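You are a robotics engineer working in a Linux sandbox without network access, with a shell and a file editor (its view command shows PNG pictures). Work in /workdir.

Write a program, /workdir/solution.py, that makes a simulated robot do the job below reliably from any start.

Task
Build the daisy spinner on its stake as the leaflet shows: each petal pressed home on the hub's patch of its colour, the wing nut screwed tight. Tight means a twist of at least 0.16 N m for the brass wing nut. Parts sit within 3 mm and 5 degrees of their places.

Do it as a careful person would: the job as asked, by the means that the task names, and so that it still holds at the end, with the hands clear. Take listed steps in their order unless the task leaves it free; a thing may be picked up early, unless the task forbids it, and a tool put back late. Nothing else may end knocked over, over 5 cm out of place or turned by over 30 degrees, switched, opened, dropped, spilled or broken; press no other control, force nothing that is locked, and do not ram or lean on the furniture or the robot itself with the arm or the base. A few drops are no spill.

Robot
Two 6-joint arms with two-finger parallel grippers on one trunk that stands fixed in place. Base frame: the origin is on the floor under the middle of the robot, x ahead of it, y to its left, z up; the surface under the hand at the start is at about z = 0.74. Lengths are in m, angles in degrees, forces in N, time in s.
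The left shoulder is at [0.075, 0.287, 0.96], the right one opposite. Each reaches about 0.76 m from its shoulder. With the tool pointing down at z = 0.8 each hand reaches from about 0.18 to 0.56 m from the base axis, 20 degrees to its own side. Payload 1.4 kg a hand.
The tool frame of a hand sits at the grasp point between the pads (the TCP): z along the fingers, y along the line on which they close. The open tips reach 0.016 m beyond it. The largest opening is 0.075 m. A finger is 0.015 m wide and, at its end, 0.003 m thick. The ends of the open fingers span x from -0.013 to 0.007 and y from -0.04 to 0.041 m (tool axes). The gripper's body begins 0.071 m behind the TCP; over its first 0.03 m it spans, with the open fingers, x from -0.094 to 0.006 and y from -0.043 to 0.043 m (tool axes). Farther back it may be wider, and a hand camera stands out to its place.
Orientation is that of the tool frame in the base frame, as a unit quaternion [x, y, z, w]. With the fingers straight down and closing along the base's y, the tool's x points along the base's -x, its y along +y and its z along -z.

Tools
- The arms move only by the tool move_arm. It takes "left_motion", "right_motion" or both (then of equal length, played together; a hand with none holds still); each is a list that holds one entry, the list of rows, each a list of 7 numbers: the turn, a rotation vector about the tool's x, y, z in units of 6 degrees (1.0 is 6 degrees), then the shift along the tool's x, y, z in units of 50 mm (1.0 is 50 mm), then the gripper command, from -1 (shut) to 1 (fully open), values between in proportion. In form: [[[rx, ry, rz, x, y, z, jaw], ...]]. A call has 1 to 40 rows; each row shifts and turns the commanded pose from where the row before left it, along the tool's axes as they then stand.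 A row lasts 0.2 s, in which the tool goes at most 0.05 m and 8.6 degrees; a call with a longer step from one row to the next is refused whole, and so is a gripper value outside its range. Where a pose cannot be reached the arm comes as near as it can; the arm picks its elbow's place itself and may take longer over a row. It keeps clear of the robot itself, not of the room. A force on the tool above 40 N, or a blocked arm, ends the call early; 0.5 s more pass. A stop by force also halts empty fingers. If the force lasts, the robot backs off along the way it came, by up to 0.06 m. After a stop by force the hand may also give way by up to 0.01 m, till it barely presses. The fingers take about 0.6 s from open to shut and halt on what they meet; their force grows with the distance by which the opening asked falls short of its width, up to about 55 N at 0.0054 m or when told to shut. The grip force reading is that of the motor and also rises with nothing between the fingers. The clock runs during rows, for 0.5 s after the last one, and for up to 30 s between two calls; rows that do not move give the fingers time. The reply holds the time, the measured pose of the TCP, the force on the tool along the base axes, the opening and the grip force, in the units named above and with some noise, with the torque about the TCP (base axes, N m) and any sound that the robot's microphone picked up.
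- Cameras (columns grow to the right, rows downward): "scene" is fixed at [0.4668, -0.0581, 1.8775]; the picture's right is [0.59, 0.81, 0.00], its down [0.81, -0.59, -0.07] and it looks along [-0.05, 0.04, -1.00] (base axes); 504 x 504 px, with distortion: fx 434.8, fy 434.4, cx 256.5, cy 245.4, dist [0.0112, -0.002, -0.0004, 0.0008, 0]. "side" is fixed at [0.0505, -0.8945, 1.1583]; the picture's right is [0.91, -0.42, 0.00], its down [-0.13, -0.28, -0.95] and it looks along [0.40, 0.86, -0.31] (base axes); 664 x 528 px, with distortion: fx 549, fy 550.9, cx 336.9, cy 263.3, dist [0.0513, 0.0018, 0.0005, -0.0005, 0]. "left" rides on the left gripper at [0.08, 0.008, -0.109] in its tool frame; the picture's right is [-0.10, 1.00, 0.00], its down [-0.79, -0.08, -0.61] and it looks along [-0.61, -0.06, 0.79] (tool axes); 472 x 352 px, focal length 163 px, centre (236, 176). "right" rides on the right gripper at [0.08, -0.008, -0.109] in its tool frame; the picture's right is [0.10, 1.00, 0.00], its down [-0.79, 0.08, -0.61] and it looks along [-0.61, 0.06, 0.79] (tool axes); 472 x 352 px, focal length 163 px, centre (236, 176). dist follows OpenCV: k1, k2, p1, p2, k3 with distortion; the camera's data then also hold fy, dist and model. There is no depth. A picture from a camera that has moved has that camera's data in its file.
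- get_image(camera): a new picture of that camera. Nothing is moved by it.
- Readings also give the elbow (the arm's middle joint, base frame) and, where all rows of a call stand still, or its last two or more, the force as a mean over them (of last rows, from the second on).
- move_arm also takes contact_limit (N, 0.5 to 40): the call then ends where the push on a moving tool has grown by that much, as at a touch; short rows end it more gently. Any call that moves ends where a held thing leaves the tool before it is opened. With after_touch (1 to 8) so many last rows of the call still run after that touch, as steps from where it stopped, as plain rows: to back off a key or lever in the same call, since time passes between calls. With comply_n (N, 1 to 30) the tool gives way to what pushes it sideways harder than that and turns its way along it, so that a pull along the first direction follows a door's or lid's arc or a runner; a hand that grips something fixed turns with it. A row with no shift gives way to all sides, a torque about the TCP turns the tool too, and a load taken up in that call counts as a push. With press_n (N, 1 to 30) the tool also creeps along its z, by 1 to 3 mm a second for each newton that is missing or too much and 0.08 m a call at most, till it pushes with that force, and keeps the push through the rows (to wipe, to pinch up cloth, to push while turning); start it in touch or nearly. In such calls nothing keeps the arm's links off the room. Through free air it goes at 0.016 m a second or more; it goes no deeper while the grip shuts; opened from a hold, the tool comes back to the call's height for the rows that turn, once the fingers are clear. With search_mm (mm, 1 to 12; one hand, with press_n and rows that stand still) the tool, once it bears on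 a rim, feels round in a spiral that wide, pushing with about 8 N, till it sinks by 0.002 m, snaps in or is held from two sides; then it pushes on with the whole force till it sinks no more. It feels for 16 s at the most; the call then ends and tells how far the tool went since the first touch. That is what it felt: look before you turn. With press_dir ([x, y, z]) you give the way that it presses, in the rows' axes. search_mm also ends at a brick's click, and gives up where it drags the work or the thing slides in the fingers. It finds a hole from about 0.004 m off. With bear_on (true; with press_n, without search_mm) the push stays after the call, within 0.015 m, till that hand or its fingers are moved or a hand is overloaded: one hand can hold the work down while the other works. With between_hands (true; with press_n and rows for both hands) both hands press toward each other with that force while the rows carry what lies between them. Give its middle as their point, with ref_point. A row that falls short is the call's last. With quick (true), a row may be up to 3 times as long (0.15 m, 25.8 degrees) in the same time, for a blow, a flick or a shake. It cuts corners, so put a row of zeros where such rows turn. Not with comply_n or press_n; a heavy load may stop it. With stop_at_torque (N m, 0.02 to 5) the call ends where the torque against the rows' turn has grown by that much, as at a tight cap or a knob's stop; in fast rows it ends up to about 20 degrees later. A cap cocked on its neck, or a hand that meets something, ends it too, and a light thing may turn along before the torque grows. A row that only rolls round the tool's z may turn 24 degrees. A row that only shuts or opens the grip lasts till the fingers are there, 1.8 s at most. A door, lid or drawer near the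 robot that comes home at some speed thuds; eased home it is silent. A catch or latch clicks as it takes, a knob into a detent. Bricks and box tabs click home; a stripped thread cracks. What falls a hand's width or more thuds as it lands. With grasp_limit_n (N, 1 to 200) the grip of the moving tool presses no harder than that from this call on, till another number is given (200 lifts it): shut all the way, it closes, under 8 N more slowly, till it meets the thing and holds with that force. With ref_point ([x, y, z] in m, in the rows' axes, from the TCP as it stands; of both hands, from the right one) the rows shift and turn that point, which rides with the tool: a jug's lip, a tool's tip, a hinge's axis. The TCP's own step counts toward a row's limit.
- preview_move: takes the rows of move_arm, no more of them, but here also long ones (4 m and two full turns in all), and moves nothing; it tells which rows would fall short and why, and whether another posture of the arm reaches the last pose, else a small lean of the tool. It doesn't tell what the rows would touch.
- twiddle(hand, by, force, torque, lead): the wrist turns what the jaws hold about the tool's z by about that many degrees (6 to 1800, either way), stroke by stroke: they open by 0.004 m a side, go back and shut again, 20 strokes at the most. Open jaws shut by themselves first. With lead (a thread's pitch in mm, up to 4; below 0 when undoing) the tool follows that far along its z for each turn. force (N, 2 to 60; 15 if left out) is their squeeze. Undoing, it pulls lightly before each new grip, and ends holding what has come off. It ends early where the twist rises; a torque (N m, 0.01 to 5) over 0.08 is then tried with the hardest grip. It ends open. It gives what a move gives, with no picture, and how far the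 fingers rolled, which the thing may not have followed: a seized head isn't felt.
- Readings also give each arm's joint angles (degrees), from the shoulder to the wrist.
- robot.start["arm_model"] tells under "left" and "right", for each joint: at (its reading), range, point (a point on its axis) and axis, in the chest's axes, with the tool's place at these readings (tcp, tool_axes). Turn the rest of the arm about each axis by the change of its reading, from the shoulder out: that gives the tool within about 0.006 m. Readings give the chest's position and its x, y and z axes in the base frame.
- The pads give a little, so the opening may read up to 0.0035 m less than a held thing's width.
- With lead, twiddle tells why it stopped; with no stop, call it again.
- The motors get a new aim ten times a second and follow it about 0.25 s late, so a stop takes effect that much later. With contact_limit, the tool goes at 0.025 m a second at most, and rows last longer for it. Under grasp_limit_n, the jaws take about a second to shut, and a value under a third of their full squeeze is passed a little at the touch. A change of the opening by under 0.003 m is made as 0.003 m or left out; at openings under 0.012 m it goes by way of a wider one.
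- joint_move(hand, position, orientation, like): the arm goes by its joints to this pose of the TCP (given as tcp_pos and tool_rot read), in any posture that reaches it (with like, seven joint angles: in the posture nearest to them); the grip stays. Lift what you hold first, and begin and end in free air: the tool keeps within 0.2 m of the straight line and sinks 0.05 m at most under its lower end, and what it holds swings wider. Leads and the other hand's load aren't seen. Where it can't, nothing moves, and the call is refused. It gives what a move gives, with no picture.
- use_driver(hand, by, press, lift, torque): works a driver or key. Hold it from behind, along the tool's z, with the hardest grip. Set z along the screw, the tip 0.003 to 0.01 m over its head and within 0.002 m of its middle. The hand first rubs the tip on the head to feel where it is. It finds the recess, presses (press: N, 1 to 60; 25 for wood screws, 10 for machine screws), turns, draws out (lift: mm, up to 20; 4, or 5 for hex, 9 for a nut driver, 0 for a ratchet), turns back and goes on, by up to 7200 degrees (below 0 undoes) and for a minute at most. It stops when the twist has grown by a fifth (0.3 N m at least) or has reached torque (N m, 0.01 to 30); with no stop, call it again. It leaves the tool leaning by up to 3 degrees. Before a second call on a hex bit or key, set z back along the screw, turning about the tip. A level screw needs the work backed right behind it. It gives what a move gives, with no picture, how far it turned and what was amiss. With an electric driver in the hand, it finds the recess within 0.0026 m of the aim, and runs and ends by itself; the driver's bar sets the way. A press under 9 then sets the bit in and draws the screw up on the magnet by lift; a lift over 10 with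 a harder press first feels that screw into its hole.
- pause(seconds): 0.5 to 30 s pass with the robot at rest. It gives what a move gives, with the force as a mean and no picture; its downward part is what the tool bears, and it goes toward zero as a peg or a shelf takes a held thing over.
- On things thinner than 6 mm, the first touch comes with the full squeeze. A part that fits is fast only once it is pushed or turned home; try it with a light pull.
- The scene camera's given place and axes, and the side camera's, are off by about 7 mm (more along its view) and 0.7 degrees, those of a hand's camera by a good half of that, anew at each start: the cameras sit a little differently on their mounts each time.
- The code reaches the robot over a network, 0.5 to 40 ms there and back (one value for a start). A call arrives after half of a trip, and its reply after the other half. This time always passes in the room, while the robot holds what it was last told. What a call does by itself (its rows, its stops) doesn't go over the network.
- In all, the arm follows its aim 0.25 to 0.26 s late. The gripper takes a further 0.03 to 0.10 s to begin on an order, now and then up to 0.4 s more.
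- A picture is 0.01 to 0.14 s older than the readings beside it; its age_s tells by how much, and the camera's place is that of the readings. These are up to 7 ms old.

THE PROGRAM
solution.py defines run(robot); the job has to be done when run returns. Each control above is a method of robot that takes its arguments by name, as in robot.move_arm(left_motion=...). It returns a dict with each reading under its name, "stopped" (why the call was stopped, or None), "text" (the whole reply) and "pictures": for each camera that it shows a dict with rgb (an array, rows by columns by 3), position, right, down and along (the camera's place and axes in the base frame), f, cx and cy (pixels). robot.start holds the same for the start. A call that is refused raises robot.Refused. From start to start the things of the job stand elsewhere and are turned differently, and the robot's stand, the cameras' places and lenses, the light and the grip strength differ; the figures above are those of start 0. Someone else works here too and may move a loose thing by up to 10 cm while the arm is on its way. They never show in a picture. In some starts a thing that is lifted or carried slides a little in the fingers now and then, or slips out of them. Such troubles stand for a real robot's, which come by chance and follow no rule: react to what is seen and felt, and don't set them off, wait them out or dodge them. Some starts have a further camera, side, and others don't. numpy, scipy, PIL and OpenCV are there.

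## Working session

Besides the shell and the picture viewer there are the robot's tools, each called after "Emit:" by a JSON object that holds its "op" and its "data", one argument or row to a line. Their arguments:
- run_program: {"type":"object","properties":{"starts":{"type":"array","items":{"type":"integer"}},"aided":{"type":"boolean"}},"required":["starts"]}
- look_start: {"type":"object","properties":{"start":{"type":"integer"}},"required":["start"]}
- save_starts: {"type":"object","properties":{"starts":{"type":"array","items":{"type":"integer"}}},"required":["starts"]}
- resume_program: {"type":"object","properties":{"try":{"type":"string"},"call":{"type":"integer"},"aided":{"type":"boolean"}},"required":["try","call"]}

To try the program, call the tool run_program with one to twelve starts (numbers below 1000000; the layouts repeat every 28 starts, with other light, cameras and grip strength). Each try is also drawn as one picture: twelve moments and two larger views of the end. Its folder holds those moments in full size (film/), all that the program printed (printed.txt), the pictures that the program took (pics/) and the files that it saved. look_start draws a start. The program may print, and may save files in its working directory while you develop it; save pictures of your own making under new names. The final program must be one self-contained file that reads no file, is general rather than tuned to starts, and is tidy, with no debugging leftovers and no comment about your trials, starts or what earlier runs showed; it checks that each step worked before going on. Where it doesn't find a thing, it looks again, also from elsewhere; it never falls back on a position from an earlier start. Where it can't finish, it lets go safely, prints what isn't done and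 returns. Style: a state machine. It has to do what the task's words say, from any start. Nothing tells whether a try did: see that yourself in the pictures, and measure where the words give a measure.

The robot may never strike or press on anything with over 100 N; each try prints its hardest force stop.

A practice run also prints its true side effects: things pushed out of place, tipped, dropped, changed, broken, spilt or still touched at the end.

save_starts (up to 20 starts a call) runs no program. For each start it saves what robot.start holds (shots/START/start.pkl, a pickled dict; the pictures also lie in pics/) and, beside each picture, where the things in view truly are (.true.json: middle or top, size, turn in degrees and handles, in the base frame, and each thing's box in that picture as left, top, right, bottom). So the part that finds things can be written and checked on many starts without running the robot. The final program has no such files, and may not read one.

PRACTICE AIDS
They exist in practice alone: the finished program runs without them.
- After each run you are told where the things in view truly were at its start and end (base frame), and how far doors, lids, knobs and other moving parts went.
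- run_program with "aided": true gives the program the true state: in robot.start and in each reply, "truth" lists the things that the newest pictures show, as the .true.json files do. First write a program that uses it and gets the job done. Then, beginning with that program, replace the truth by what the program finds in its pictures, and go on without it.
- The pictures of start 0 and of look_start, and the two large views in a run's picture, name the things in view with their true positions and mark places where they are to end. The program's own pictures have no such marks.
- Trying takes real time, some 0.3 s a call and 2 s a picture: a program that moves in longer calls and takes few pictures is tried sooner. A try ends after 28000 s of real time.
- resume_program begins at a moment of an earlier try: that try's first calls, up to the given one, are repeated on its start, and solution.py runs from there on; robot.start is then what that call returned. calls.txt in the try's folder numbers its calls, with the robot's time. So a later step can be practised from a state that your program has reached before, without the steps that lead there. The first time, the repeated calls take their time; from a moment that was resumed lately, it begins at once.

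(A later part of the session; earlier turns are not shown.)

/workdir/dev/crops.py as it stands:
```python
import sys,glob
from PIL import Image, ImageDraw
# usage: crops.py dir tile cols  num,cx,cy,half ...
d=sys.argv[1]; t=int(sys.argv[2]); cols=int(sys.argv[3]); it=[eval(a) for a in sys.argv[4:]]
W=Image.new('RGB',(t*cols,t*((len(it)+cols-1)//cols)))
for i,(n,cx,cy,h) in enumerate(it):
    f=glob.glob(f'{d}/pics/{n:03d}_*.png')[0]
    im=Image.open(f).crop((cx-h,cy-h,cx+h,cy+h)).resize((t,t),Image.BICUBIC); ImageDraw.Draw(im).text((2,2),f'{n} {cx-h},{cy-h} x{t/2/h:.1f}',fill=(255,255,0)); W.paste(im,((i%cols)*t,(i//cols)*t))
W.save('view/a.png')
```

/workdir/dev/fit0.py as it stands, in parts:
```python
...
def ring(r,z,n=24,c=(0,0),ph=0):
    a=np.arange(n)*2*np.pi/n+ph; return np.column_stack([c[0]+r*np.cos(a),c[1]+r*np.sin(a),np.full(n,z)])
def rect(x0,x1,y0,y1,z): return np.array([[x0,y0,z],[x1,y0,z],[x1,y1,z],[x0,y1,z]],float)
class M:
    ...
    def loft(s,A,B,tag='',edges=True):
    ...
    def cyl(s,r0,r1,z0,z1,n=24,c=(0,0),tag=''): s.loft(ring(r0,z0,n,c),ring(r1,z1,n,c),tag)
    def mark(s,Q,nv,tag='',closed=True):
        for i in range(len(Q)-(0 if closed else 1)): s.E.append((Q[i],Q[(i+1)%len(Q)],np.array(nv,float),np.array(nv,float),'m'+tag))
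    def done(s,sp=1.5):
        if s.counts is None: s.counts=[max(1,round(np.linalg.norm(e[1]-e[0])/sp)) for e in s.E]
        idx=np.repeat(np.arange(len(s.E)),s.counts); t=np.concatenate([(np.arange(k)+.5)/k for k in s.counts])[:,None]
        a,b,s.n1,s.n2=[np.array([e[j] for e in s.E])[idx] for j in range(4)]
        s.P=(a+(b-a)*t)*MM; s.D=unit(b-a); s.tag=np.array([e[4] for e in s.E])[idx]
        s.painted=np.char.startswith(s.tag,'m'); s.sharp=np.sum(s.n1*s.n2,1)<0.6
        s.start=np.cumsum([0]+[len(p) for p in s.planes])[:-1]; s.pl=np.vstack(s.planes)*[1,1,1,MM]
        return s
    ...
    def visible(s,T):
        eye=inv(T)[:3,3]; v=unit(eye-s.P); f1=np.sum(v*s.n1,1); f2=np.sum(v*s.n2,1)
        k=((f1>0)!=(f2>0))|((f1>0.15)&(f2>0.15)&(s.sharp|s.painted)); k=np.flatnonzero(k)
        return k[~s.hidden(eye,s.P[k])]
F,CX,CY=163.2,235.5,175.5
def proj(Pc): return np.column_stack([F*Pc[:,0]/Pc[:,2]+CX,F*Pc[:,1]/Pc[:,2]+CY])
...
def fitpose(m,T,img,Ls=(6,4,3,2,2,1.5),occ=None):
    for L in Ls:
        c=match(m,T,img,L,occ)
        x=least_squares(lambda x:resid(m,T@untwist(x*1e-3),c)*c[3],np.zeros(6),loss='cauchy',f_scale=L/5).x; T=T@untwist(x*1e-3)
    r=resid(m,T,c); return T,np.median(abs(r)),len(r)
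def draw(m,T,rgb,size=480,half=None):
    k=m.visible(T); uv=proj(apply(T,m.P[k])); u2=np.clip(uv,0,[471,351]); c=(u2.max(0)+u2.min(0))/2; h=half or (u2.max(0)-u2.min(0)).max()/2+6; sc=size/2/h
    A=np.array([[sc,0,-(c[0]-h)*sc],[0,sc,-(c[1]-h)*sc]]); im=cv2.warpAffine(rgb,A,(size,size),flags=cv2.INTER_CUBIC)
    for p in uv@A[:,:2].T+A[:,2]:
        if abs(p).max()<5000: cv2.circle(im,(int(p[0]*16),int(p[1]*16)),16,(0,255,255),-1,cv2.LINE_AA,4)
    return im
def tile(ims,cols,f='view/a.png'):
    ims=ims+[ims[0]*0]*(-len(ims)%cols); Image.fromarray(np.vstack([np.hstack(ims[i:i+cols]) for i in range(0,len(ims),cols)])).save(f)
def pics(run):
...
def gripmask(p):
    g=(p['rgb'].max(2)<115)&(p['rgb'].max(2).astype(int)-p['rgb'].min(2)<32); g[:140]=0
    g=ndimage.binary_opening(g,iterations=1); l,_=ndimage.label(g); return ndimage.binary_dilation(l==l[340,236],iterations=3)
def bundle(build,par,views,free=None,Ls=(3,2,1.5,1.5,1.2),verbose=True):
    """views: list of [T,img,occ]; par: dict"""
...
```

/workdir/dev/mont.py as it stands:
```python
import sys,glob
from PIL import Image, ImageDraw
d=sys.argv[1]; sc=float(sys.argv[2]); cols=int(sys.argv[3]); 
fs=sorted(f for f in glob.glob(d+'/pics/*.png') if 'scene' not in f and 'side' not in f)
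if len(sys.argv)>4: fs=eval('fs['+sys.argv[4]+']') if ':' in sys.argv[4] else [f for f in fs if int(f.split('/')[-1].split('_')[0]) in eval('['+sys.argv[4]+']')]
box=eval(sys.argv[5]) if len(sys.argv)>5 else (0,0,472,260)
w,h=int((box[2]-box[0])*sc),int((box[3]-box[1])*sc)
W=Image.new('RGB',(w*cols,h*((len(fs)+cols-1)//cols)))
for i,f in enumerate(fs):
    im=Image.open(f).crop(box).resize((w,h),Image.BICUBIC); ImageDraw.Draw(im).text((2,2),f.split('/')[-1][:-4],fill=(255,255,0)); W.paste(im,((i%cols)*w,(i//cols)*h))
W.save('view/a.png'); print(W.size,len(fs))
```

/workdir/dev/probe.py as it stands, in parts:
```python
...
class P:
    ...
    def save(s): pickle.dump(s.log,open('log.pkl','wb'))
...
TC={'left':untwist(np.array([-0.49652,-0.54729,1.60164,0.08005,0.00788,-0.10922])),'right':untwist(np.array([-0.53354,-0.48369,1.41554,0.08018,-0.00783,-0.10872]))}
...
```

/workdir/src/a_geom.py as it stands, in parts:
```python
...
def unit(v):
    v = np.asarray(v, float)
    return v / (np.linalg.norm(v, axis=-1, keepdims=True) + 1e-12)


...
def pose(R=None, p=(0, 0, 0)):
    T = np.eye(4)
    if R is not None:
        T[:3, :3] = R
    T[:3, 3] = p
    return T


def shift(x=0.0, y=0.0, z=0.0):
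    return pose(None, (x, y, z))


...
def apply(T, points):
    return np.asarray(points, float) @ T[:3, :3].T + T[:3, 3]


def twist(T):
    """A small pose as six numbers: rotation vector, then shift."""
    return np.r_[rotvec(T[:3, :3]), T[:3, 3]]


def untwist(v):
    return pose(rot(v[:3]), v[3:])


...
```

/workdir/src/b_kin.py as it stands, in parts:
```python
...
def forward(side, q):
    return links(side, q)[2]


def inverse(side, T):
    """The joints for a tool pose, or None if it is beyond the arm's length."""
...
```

```bash
cd /workdir; cat runs/007_start1/printed.txt | head -52; python3 dev/mont.py runs/007_start1 0.75 5 2: 0,0,472,352
```

```text
stair 0.15 [ 0.03  0.6   0.02  0.73  0.33 -0.1 ] [-0.6, 0.5, 0.0]
stair 0.30 [ 0.11  0.61  0.04  0.64  0.33 -0.06] [-0.5, -0.7, 0.3]
stair 0.45 [ 0.22  0.61  0.02  0.92  0.45 -0.01] [-1.1, 0.9, 0.1]
stair 0.60 [0.39 0.61 0.03 0.82 0.5  0.12] [1.1, -0.2, 1.0]
stair 0.75 [0.58 0.63 0.3  0.9  0.4  0.3 ] [0.8, -0.3, -0.2]
stair 0.90 [0.72 0.63 0.51 0.89 0.48 0.37] [0.1, -0.6, -0.7]
stair 1.05 [0.9  0.59 0.51 1.2  0.82 0.52] [-1.4, -0.2, -0.2]
stair 1.20 [0.99 0.62 0.5  1.32 0.8  0.72] [1.2, -0.4, 0.0]
stair 1.35 [1.26 0.64 0.99 1.29 0.8  0.95] [1.3, -0.3, 0.4]
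stair 1.50 [1.38 0.68 1.03 1.3  1.04 1.08] [0.9, -0.7, -0.1]
stair 1.35 [1.26 0.61 1.01 1.33 1.1  1.01] [-0.6, -0.1, -0.8]
stair 1.20 [1.25 0.64 1.   1.3  1.07 0.97] [1.5, -1.1, -0.6]
stair 1.05 [1.18 0.64 1.03 1.24 0.95 0.99] [0.8, -0.3, 0.3]
stair 0.90 [1.09 0.61 1.02 1.22 0.96 0.99] [0.1, 0.5, -0.5]
stair 0.75 [1.   0.6  0.93 1.21 0.99 0.9 ] [-1.2, 0.0, -0.1]
stair 0.60 [0.99 0.59 0.93 0.91 0.83 0.9 ] [-0.3, 0.4, -0.8]
stair 0.45 [0.68 0.61 0.81 0.91 0.82 0.7 ] [-0.6, -0.2, -0.5]
stair 0.30 [0.57 0.63 0.71 0.38 0.65 0.6 ] [-1.4, -0.4, -0.5]
stair 0.15 [0.32 0.59 0.71 0.43 0.68 0.36] [-0.9, 0.7, -0.4]
stair -0.00 [0.32 0.52 0.63 0.15 0.22 0.29] [-2.5, 1.5, 0.0]
stair -0.15 [-0.02  0.39  0.41  0.12  0.31 -0.02] [-1.3, 0.0, -0.3]
stair -0.30 [-0.19  0.3   0.09  0.    0.26 -0.21] [-0.4, -0.5, 1.1]
stair -0.45 [-0.32  0.12 -0.   -0.08  0.26 -0.32] [-0.8, 0.3, -0.6]
stair -0.60 [-0.31 -0.1  -0.28 -0.2  -0.36 -0.4 ] [0.7, 1.0, 0.4]
stair -0.75 [-0.53 -0.18 -0.28 -0.37 -0.38 -0.56] [-1.0, 1.3, -0.5]
stair -0.90 [-0.7  -0.47 -0.49 -0.46 -0.37 -0.69] [-2.1, -0.5, -0.4]
stair -1.05 [-0.78 -0.55 -0.63 -0.91 -0.74 -0.8 ] [0.0, 0.8, 0.2]
stair -1.20 [-0.98 -0.69 -0.69 -0.89 -0.72 -1.  ] [-0.8, -0.1, 0.2]
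stair -1.35 [-1.2  -1.11 -1.4  -0.89 -0.68 -1.2 ] [-1.1, 1.0, -0.1]
stair -1.50 [-1.36 -1.09 -1.51 -1.39 -0.87 -1.39] [0.7, 0.5, 0.2]
stair -1.35 [-1.27 -1.09 -1.4  -1.49 -0.94 -1.3 ] [1.4, 0.3, 0.6]
stair -1.20 [-1.2  -1.08 -1.39 -1.48 -0.89 -1.27] [1.0, -0.3, 0.4]
stair -1.05 [-1.18 -1.09 -1.39 -1.26 -0.81 -1.31] [1.0, 0.0, -0.2]
stair -0.90 [-1.04 -1.09 -1.18 -1.25 -0.89 -1.25] [1.8, -0.5, -0.4]
stair -0.75 [-0.88 -1.1  -1.07 -0.86 -0.88 -1.19] [-0.8, 0.1, -0.2]
stair -0.60 [-0.78 -1.09 -1.09 -0.82 -0.78 -1.08] [-0.1, -0.5, -0.2]
stair -0.45 [-0.58 -1.06 -1.01 -0.8  -0.76 -0.88] [1.5, -0.6, -0.1]
stair -0.30 [-0.42 -1.07 -0.61 -0.81 -0.76 -0.81] [1.2, -1.1, -0.2]
stair -0.15 [-0.32 -0.85 -0.11 -0.8  -0.47 -0.69] [0.5, -0.5, -1.2]
stair 0.00 [-0.29 -0.85 -0.11 -0.62 -0.26 -0.55] [1.2, 0.4, -0.8]
stair 0.15 [ 0.06 -0.52  0.11 -0.59 -0.27 -0.28] [1.3, 0.7, 0.0]
stair 0.30 [ 0.17 -0.49  0.11 -0.07 -0.26 -0.19] [1.2, 0.1, -1.0]
stair 0.45 [ 0.29 -0.49  0.1   0.    0.   -0.12] [0.9, -1.5, -0.5]
stair 0.60 [ 0.44 -0.49  0.12  0.03  0.25  0.08] [1.6, -0.5, 0.0]
stair 0.75 [ 0.66 -0.06  0.47  0.06  0.23  0.33] [1.7, -1.6, -0.1]
stair 0.90 [ 0.87 -0.09  0.5   0.59  0.43  0.49] [0.9, -0.2, -0.8]
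stair 1.05 [0.94 0.09 0.63 0.63 0.65 0.59] [0.9, -1.0, 0.7]
stair 1.20 [1.08 0.34 0.91 0.63 0.62 0.7 ] [2.6, -0.4, 0.2]
stair 1.35 [1.18 0.69 1.41 0.79 1.03 0.83] [-1.0, -1.1, -0.4]
stair 1.50 [1.32 0.73 1.41 0.82 1.02 1.  ] [1.1, -0.8, -0.4]
S1 [ 0.1 -0.4  0. ] [-1.   0.9  0.1] [0.6 0.1 0.4] [ 1.   1.3 -0.5]
S1 [0.1 1.  1.5] [ 0.4 -2.2  0.6] [-0.4  0.5 -2.9] [-2.2 -0.3 -1.9]
(1770, 1584) 28
```

View /workdir/view/a.png

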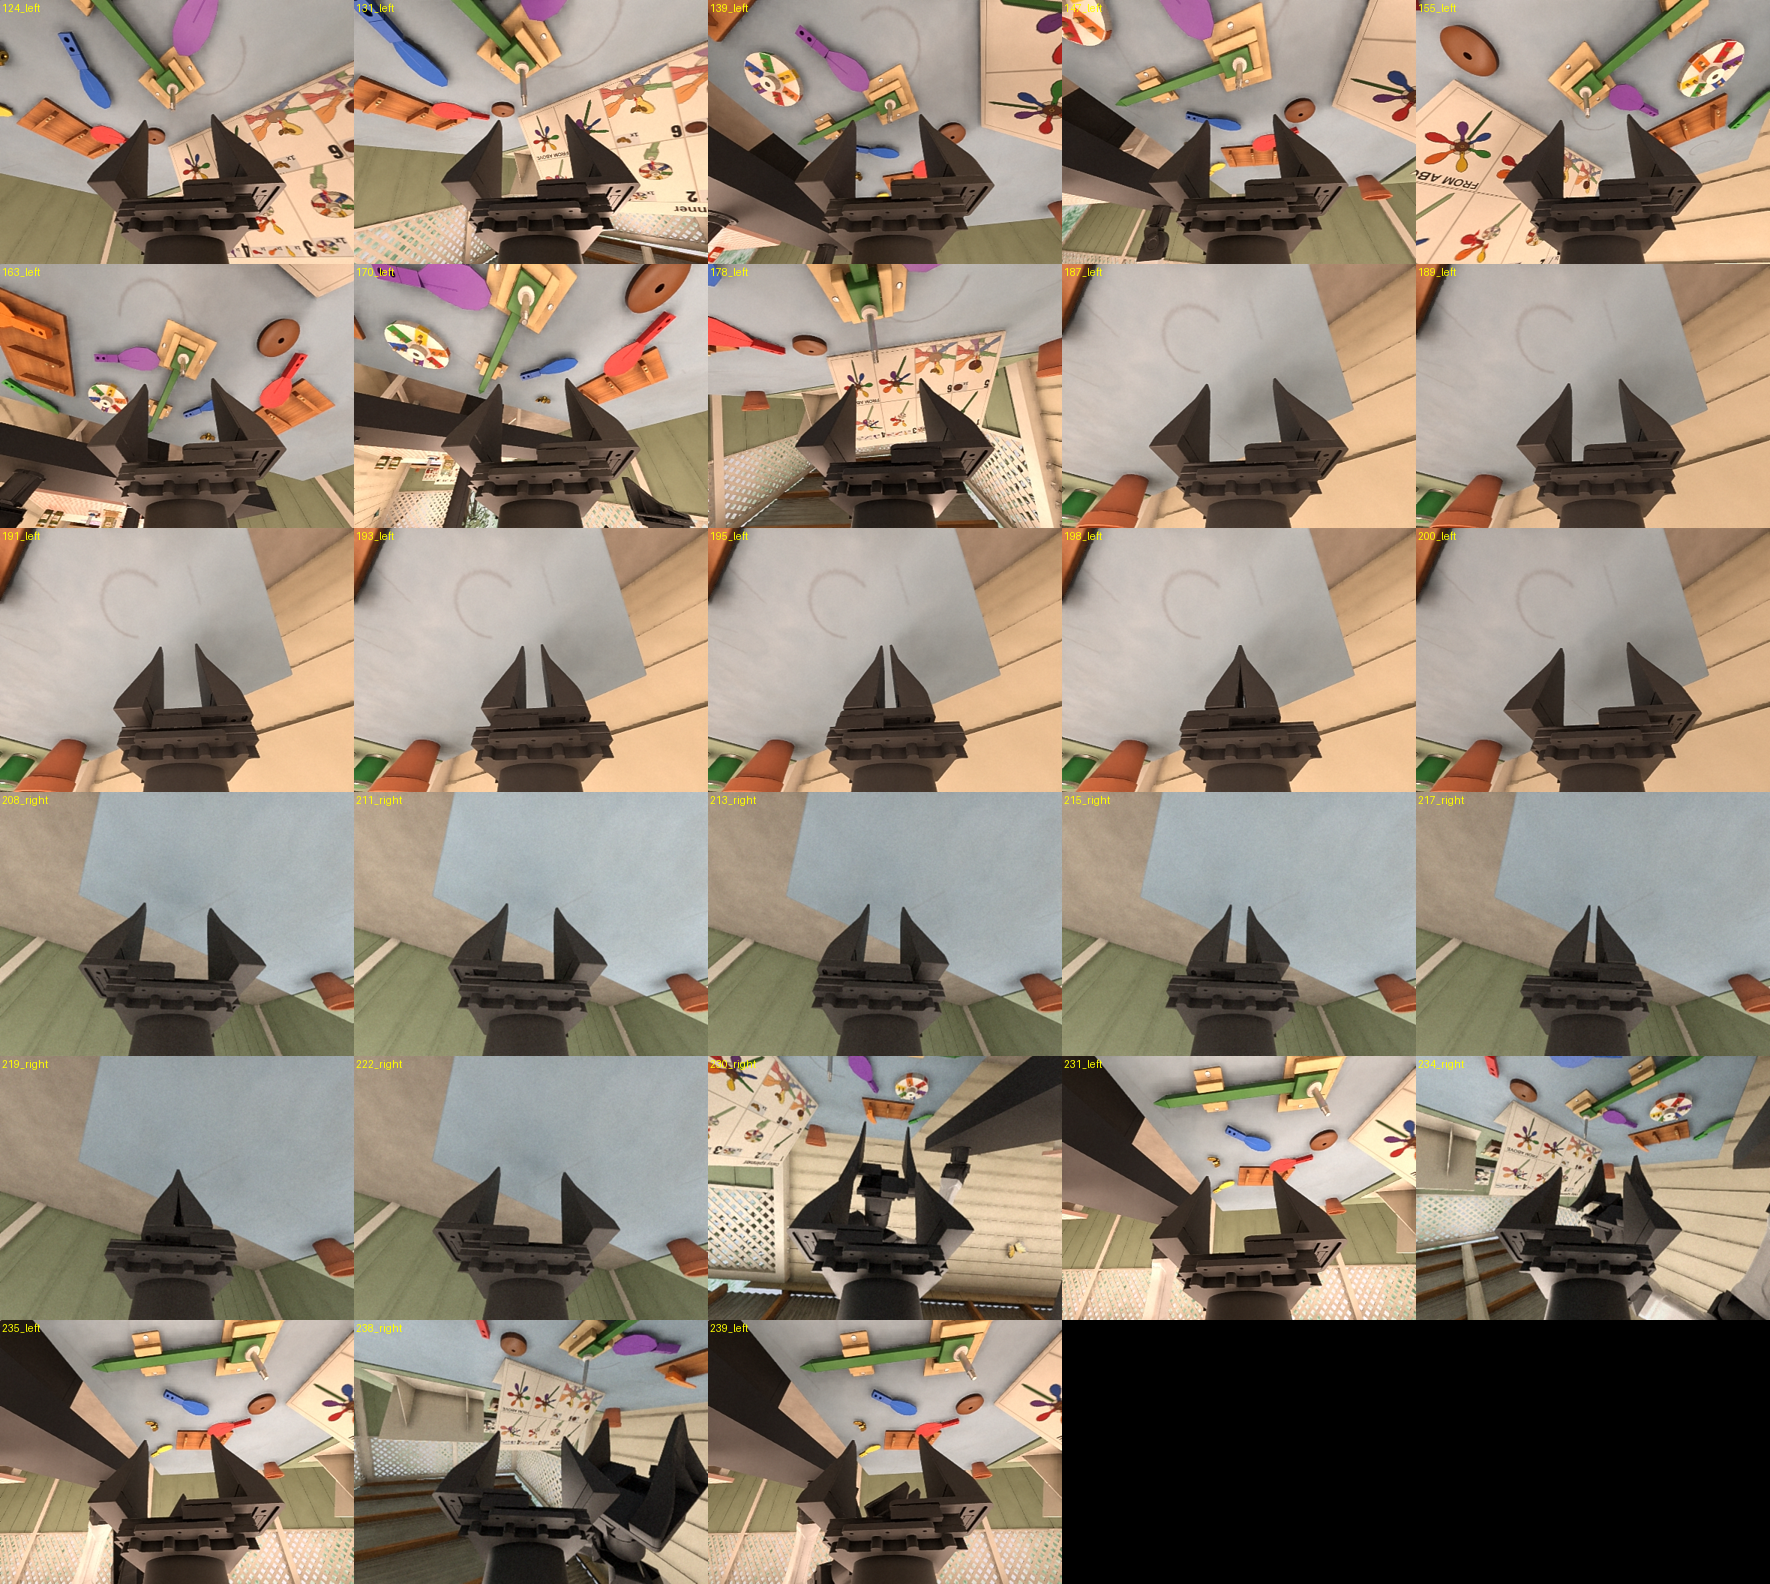

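```bash
cd /workdir
python3 dev/crops.py runs/007_start1 560 3 147,235,75,70 178,215,70,75 170,228,55,65 231,260,60,70 131,222,80,70 231,110,55,60
```

```text
(no output)
```

View /workdir/view/a.png

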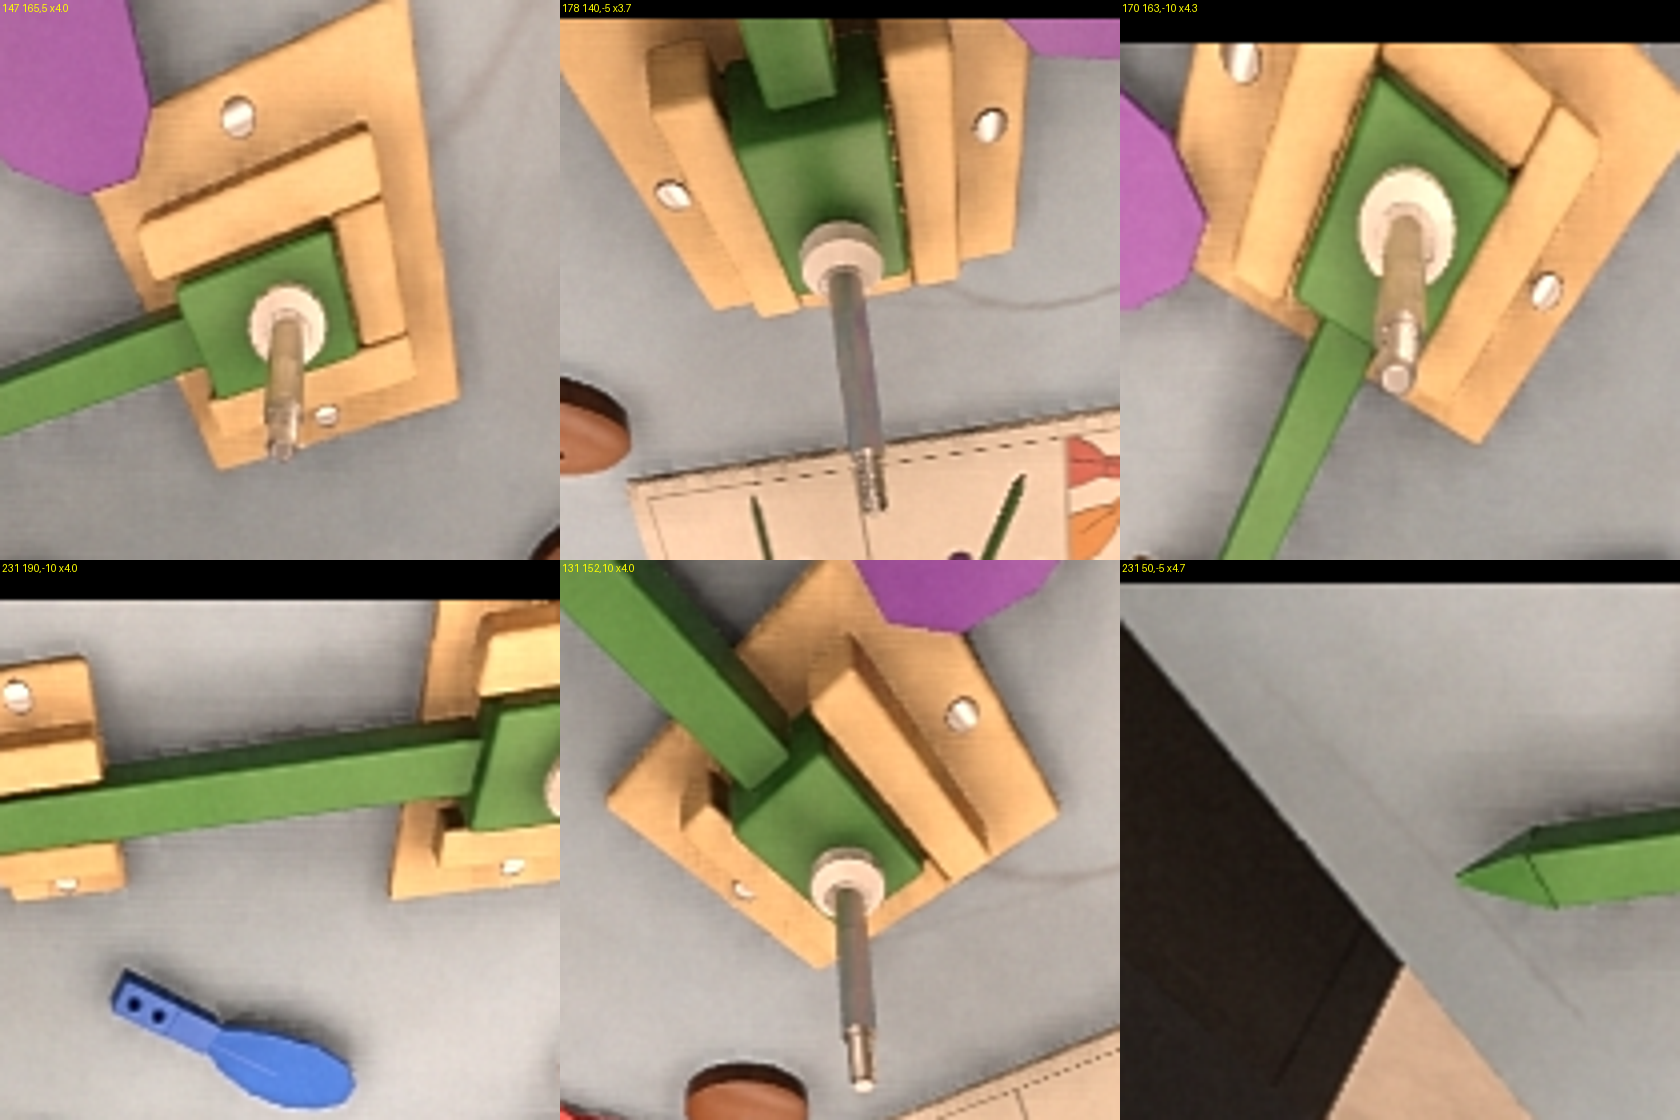

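```bash
cd /workdir; cat > dev/shapes.py <<'EOF'
exec(open('/workdir/dev/fit0.py').read())
HUBP=dict(R=44,t=12,rb=12,h=24,rh=4,p1=23.5,p2=34.5,rp=2.5,hp=8,a0=16.5,a1=42.5,w=8)
def bhub(p,counts):
    m=M(counts); m.cyl(p['R'],p['R'],0,p['t'],64); m.cyl(p['rb'],p['rb'],p['t'],p['h'],32); m.mark(ring(p['rh'],p['h'],16),Z)
    for k in range(6):
        R=rot(Z*k*60*DEG); m.mark(rect(p['a0'],p['a1'],-p['w'],p['w'],p['t'])@R.T,Z)
        for r in (p['p1'],p['p2']): m.cyl(p['rp'],p['rp'],p['t'],p['t']+p['hp'],12,(R@X*r)[:2])
    return m.done()
def search(m,T,p,rad=16,scales=(0.94,1,1.06)):
    img=p['img']; G=np.sqrt(sum(np.sum(cv2.Sobel(cv2.GaussianBlur(img,(0,0),1),-1,a,1-a)**2,2) for a in (0,1))); G=np.minimum(G,200)
    k=m.visible(T); P=apply(T,m.P[k]); best=(0,T)
    for s in scales:
      for dx in range(-rad,rad+1,2):
        for dy in range(-rad,rad+1,2):
          D=pose(rot([dy/F,dx/F,0]))@pose(None,T[:3,3]*(s-1)); u=proj(apply(D,P)).round().astype(int); ok=(u>=0).all(1)&(u<[472,352]).all(1); v=G[u[ok,1],u[ok,0]].mean() if ok.any() else 0
          if v>best[0]: best=(v,D@T)
    return best[1]
def truecam(p,x):
    h=p['cam']; q=inverse(h,p['C']@inv(TC[h]))
    return shift(*x[6:9])@forward(h,q+x[:6])@TC[h]@untwist(x[9:15])
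SIG=np.r_[np.radians([.7,.7,.7,3,3,3]),[0.015]*3,np.radians([.5]*3),[0.004]*3]
def calarm(obs):
    """obs: (pic, T cam<-obj, world pose, weight)"""
    def res(x): return np.r_[np.ravel([twist(inv(T)@inv(truecam(p,x*SIG))@W)/np.r_[[0.4*DEG]*3,[0.001]*3]*w for p,T,W,w in obs]),x]
    s=least_squares(res,np.zeros(15),loss='soft_l1'); return s.x*SIG, s.fun[:-15].reshape(-1,6)
def allpics():
    PP={}
    for k,run in ((0,'runs/005_start1'),(1000,'runs/007_start1')):
        for n,p in pics(run).items():
            if p['cam'] in SIDES and inverse(p['cam'],p['C']@inv(TC[p['cam']])) is not None: PP[n+k]=p
    return PP
def back(p,x,uv,z):
    C=truecam(p,x); d=C[:3,:3]@[(uv[0]-CX)/F,(uv[1]-CY)/F,1]; return C[:3,3]+d*(z-C[2,3])/d[2]
def tri(obs):
    A=0;b=0
    for p,x,uv in obs:
        C=truecam(p,x); d=unit(C[:3,:3]@[(uv[0]-CX)/F,(uv[1]-CY)/F,1]); Q=np.eye(3)-np.outer(d,d); A=A+Q; b=b+Q@C[:3,3]
    return np.linalg.solve(A,b)
EOF
cat > dev/c1.py <<'EOF'
exec(open('/workdir/dev/shapes.py').read())
PP=allpics(); m=bhub(HUBP,None); H=pose(rot(Z*-129*DEG),(0.305,0.17,0.74)); TH={}
for h in SIDES:
  x=np.zeros(15)
  for rnd in range(2):
    obs=[]
    for n,p in PP.items():
        if p['cam']!=h: continue
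        T=inv(truecam(p,x))@H; uv=proj(T[None,:3,3])[0]
        if T[2,3]<0.05 or not(20<uv[0]<450 and 15<uv[1]<190) or (140<uv[0]<330 and uv[1]>165): continue
        T,e,k=fitpose(m,search(m,T,p,16 if rnd==0 else 4),p['img'],Ls=(3,2,2,1.5,1.5),occ=gripmask(p))
        if e<0.22: obs.append((p,T,H,0.15/np.linalg.norm(T[:3,3])))
    x,r=calarm(obs); print(h,[o[0]['num'] for o in obs],np.degrees(x[:6]).round(1),x[6:9],np.degrees(x[9:12]).round(1),x[12:],np.median(abs(r),0).round(2))
  TH[h]=x
pickle.dump(TH,open('dev/th1.pkl','wb')); x=TH['left']
def c147(u,v): return (PP[1147],x,(165+u/4-.5,5+v/4-.5))
def c131(u,v): return (PP[1131],x,(152+(u-560)/4-.5,10+(v-560)/4-.5))
def c178(u,v): return (PP[1178],x,(140+(u-560)/3.733-.5,-5+v/3.733-.5))
def c170(u,v): return (PP[1170],x,(163+(u-1120)/4.308-.5,-10+v/4.308-.5))
def c231(u,v): return (PP[1231],x,(190+u/4-.5,-10+(v-560)/4-.5))
O=np.array([0.473,0.05,0.74]); pr=lambda n,P:print(n,((P-O)*1000).round(1))
pr('tip',tri([c147(282,452),c131(863,1085),c178(875,510),c170(1396,378)]))
pr('head front left',tri([c147(330,232),c131(922,868),c170(1380,72),c178(906,270)]))
pr('head rear right',tri([c147(218,397),c131(735,832),c170(1298,298)]))
pr('rail front left outer',tri([c147(372,132),c131(988,852),c178(958,277)]))
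pr('rail rear left inner',tri([c147(160,280),c131(810,700)]))
pr('washer',tri([c147(288,326),c131(848,888),c178(841,267),c170(1407,228)]))
for n,c in (('plate fl',c131(1060,815)),('plate fr',c131(822,968)),('plate rr',c131(607,803)),('plate fr',c147(459,398)),('plate rr',c147(220,468)),('rear plate',c231(86,657)),('rear plate',c231(126,887)),('rear plate',c231(14,899))): pr(n,back(c[0],x,c[2],0.746))
for n,c in (('rear rail',c231(98,738)),('rear rail',c231(104,778)),('rear rail',c231(120,843)),('shaft',c231(480,738)),('shaft',c231(470,795))): pr(n,back(c[0],x,c[2],0.762))
for u,v in ((1456,878),(1537,828),(1557,908)): pr('point',back(PP[1231],x,(50+(u-1120)/4.667-.5,-5+(v-560)/4.667-.5),0.757))
EOF
python3 dev/c1.py
```

```text
left [4, 7, 11, 17, 26, 31, 60, 69, 74, 81, 88, 139, 155, 163, 170] [-0.3  0.   0.2  2.6  1.2  2. ] [ 0.0112 -0.0031 -0.0049] [ 0.4 -0.3 -0.1] [-0.0012  0.0027  0.0007] [0.17 0.19 0.15 0.33 0.32 0.28]
left [4, 7, 11, 17, 22, 26, 69, 74, 81, 88, 139, 155, 170] [-0.4  0.1  0.1  2.5  1.3  1.9] [ 0.011  -0.0026 -0.0034] [ 0.5 -0.3 -0.1] [-0.001   0.0025  0.0017] [0.28 0.25 0.19 0.3  0.26 0.36]
right [] [0. 0. 0. 0. 0. 0.] [0. 0. 0.] [0. 0. 0.] [0. 0. 0.] [nan nan nan nan nan nan]
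right [] [0. 0. 0. 0. 0. 0.] [0. 0. 0.] [0. 0. 0.] [0. 0. 0.] [nan nan nan nan nan nan]
tip [ 3.5 -0.7 86.7]
head front left [18.5 13.4 21.2]
head rear right [-20.3   0.2  36.6]
rail front left outer [32.3 26.2 14.3]
rail rear left inner [-25.7  14.3  12.9]
washer [ 3.9 -0.7 29.2]
plate fl [40.7 43.9  6. ]
plate fr [ 40.9 -42.7   6. ]
plate rr [-37.2 -43.5   6. ]
plate fr [ 44.5 -43.7   6. ]
plate rr [-33.6 -43.8   6. ]
rear plate [-127.1   29.5    6. ]
rear plate [-127.6  -29.9    6. ]
rear plate [-166.7  -29.4    6. ]
rear rail [-125.8   18.7   22. ]
rear rail [-126.2    9.7   22. ]
rear rail [-125.    -7.3   22. ]
shaft [-24.8   7.3  22. ]
shaft [-23.6  -6.3  22. ]
point [-245.2    1.2   17. ]
point [-217.     9.8   17. ]
point [-223.8   -9.    17. ]
numpy/_core/fromnumeric.py:3860: RuntimeWarning: Mean of empty slice.
  return _methods._mean(a, axis=axis, dtype=dtype,
numpy/_core/_methods.py:136: RuntimeWarning: invalid value encountered in divide
  ret = um.true_divide(
```

```bash
cd /workdir; cat > dev/c2.py <<'EOF'
exec(open('/workdir/dev/shapes.py').read())
PP=allpics(); TH=pickle.load(open('dev/th1.pkl','rb')); x=TH['left']
par=dict(hx0=-25,hx1=15,hw=15,hz=24,wr=8,wz=29,ar=3.5,az=79,tr=2.5,tz=89,sw=7,sz0=8,sz1=22,sx=-225,px=-250,pz=15,
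  cx0=-39,cx1=39,cw=44,cz=6,rx0=-27,rx1=27,ri=16,ro=27,rz=20,ex=16,qx0=-170,qx1=-130,qw=30,qi=8,qo=18,qz=20,scx=0,scy=35,scr=3.5)
def build(p,counts):
    m=M(counts); m.box(p['hx0'],p['hx1'],-p['hw'],p['hw'],6,p['hz']); m.cyl(p['wr'],p['wr'],p['hz'],p['wz']); m.cyl(p['ar'],p['ar'],p['wz'],p['az']); m.cyl(p['tr'],p['tr'],p['az'],p['tz'])
    m.box(p['sx'],p['hx0'],-p['sw'],p['sw'],p['sz0'],p['sz1'])
    sq=lambda x,w,a,b: np.array([[x,-w,a],[x,w,a],[x,w,b],[x,-w,b]],float); m.loft(sq(p['sx'],p['sw'],p['sz0'],p['sz1']),sq(p['px'],0.5,p['pz']-.5,p['pz']+.5))
    m.box(p['cx0'],p['cx1'],-p['cw'],p['cw'],0,p['cz']); m.box(p['ex'],p['rx1'],-p['ri'],p['ri'],p['cz'],p['rz']); m.box(p['qx0'],p['qx1'],-p['qw'],p['qw'],0,p['cz'])
    for s in (-1,1):
        m.box(p['rx0'],p['rx1'],s*p['ri'],s*p['ro'],p['cz'],p['rz']); m.box(p['qx0'],p['qx1'],s*p['qi'],s*p['qo'],p['cz'],p['qz']); m.mark(ring(p['scr'],p['cz']+0.5,12,(p['scx'],s*p['scy'])),Z)
    return m.done()
S=shift(0.476,0.05,0.74); m=build(par,None); N=[1124,1131,1139,1147,1155,1163,1170,1178,1231,4,17]
views=[]
for n in N:
    p=PP[n]; occ=gripmask(p); T,e,k=fitpose(m,inv(truecam(p,x))@S,p['img'],Ls=(3,2,2),occ=occ); views.append([T,p['img'],occ])
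m=bundle(build,par,views,[k for k in par if k not in ('px','hz')],Ls=(3,3,2,2,1.5,1.5))
for n,v in zip(N,views): d=inv(S)@truecam(PP[n],x)@v[0]; print(n,np.degrees(twist(d)[:3]).round(1),(d[:3,3]*1000).round(1))
def drw(v,n):
    mm=build(par,None); k=mm.visible(v[0]); uv=proj(apply(v[0],mm.P[k])); c=proj(apply(v[0],[[0,0,0.04]]))[0]; h=60; sc=560/2/h
    A=np.array([[sc,0,-(c[0]-h)*sc],[0,sc,-(c[1]-h)*sc]]); im=cv2.warpAffine(PP[n]['rgb'],A,(560,560),flags=cv2.INTER_CUBIC)
    for p in uv@A[:,:2].T+A[:,2]:
        if abs(p).max()<5000: cv2.circle(im,(int(p[0]*16),int(p[1]*16)),16,(0,0,255),-1,cv2.LINE_AA,4)
    return im
tile([drw(views[i],N[i]) for i in (1,3,7,8,6)]+[draw(m,views[9][0],PP[4]['rgb'],560)],3)
pickle.dump(par,open('dev/stake.pkl','wb'))
EOF
python3 dev/c2.py
```

```text
hx0=-24.28(0.03) hx1=14.42(0.04) hw=14.28(0.02) wr=8.70(0.02) wz=27.63(0.05) ar=3.84(0.01) az=75.89(0.07) tr=2.24(0.02) tz=87.26(0.07) sw=6.60(0.01) sz0=5.43(0.06) sz1=18.70(0.04) sx=-222.90(0.16) pz=11.87(0.10) cx0=-39.00(0.04) cx1=39.00(0.06) cw=43.76(0.04) cz=4.19(0.04) rx0=-28.93(0.04) rx1=27.17(0.05) ri=15.98(0.02) ro=27.18(0.03) rz=17.86(0.04) ex=15.98(0.04) qx0=-167.67(0.12) qx1=-128.94(0.09) qw=29.34(0.03) qi=7.94(0.02) qo=17.17(0.02) qz=16.50(0.05) scx=0.18(0.05) scy=36.39(0.05) scr=2.84(0.03)
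med res [0.19, 0.19, 0.19, 0.18, 0.21, 0.25, 0.24, 0.26, 0.18, 0.17, 0.21]
1124 [-0.1  0.1  0.2] [-0.1 -0.   3.2]
1131 [-0.6 -0.3 -0. ] [-1.5 -0.3  2.2]
1139 [-0.3 -0.1  0.1] [ 1.  -1.2  4. ]
1147 [-0.1 -0.1  0.5] [2.2 1.  4.3]
1155 [ 0.4 -0.4  0.5] [ 1.3 -0.1  3.9]
1163 [ 0.2 -0.1  0.1] [ 0.9 -1.3  3.2]
1170 [ 0.1 -0.   0.5] [1.3 1.6 3.3]
1178 [-0.5 -0.6  0.2] [-2.5 -1.6  1.4]
1231 [-0.6  0.   0. ] [-1.6  0.2  3.6]
4 [-0.6  0.   0.6] [-2.1  3.6  1.3]
17 [-0.1 -0.4  0.6] [-2.3  2.   1.4]
```

View /workdir/view/a.png

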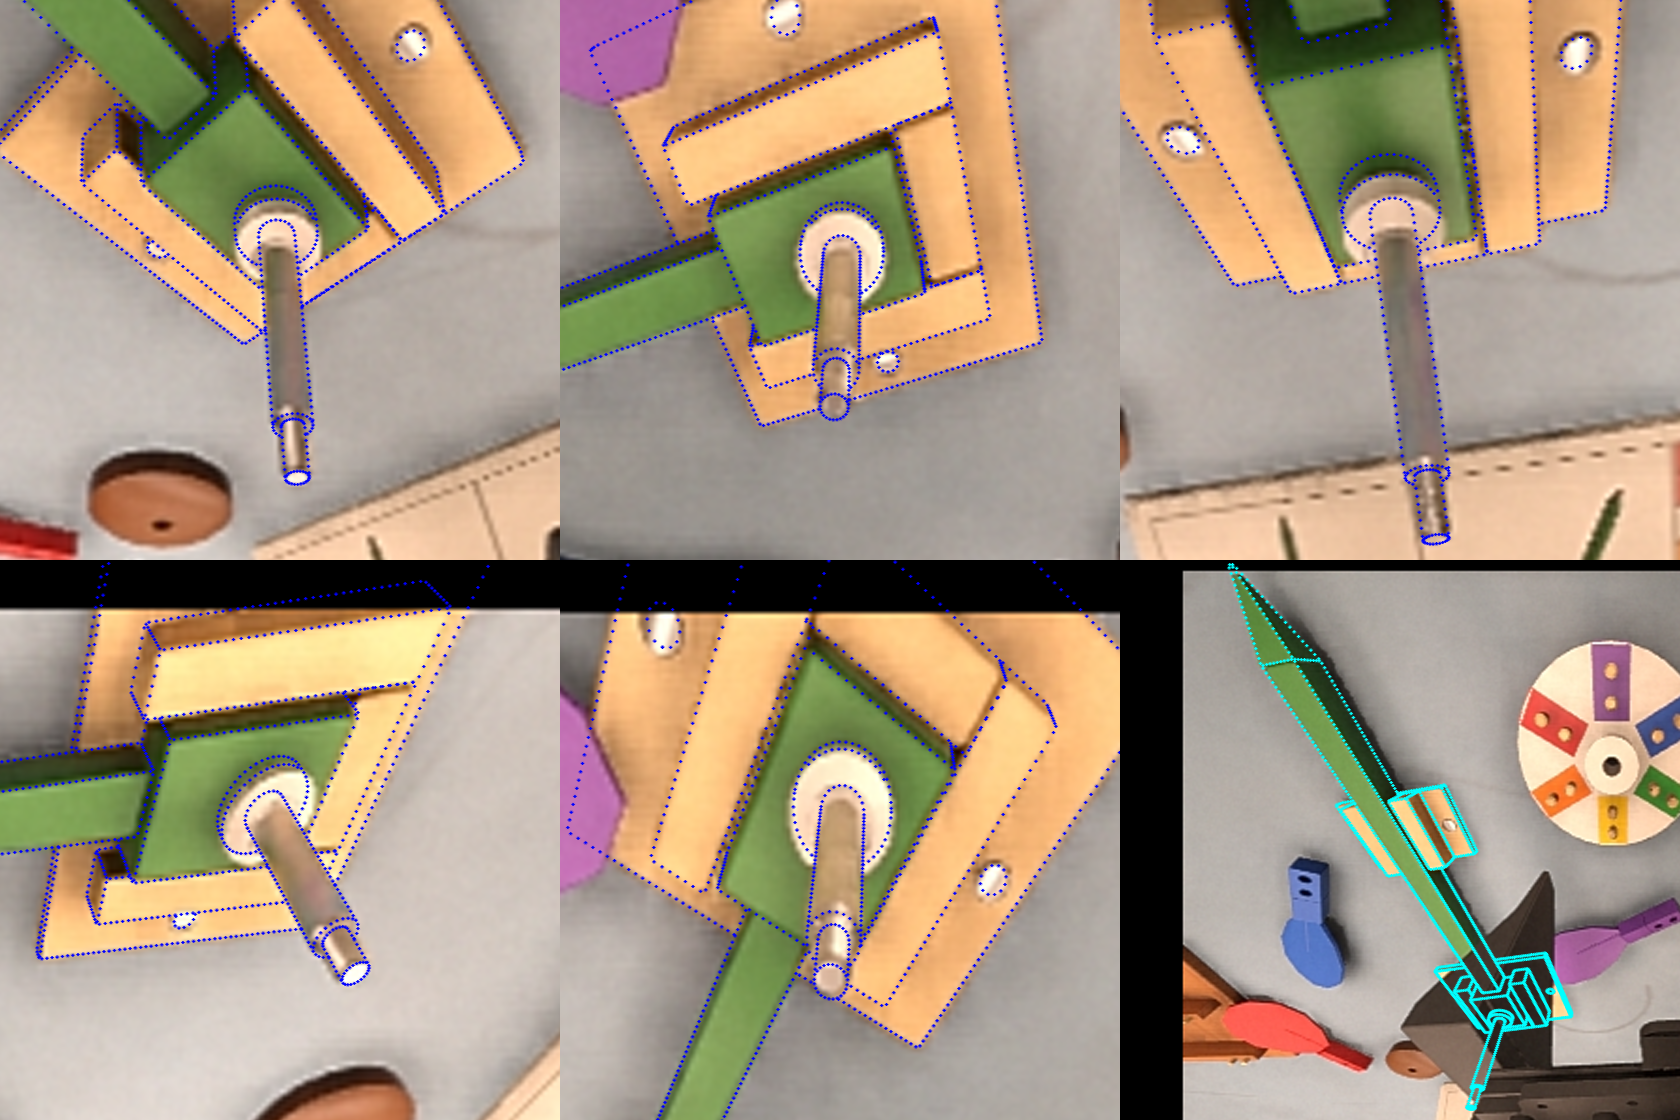

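```bash
cd /workdir
python3 - <<'EOF'
from PIL import Image, ImageDraw
import numpy as np
W=Image.new('RGB',(1800,1400))
def g(im): return Image.fromarray((255*(np.array(im)/255.)**0.55).astype(np.uint8))
d='runs/007_start1/pics/'
for i,(f,box) in enumerate([('187_left',(110,140,410,340)),('195_left',(110,140,410,340))]):
    im=g(Image.open(d+f+'.png').crop(box).resize((900,600),Image.BICUBIC)); W.paste(im,(900*i,0))
W.paste(g(Image.open(d+'238_right.png').crop((300,110,472,330)).resize((625,800),Image.BICUBIC)),(0,600))
W.paste(g(Image.open(d+'230_right.png').crop((170,70,300,243)).resize((600,800),Image.BICUBIC)),(625,600))
W.paste(g(Image.open('shots/0/pics/000_side.png').crop((235,130,365,250)).resize((575,531),Image.BICUBIC)),(1225,600))
W.save('view/a.png')
EOF
```

```text
(no output)
```

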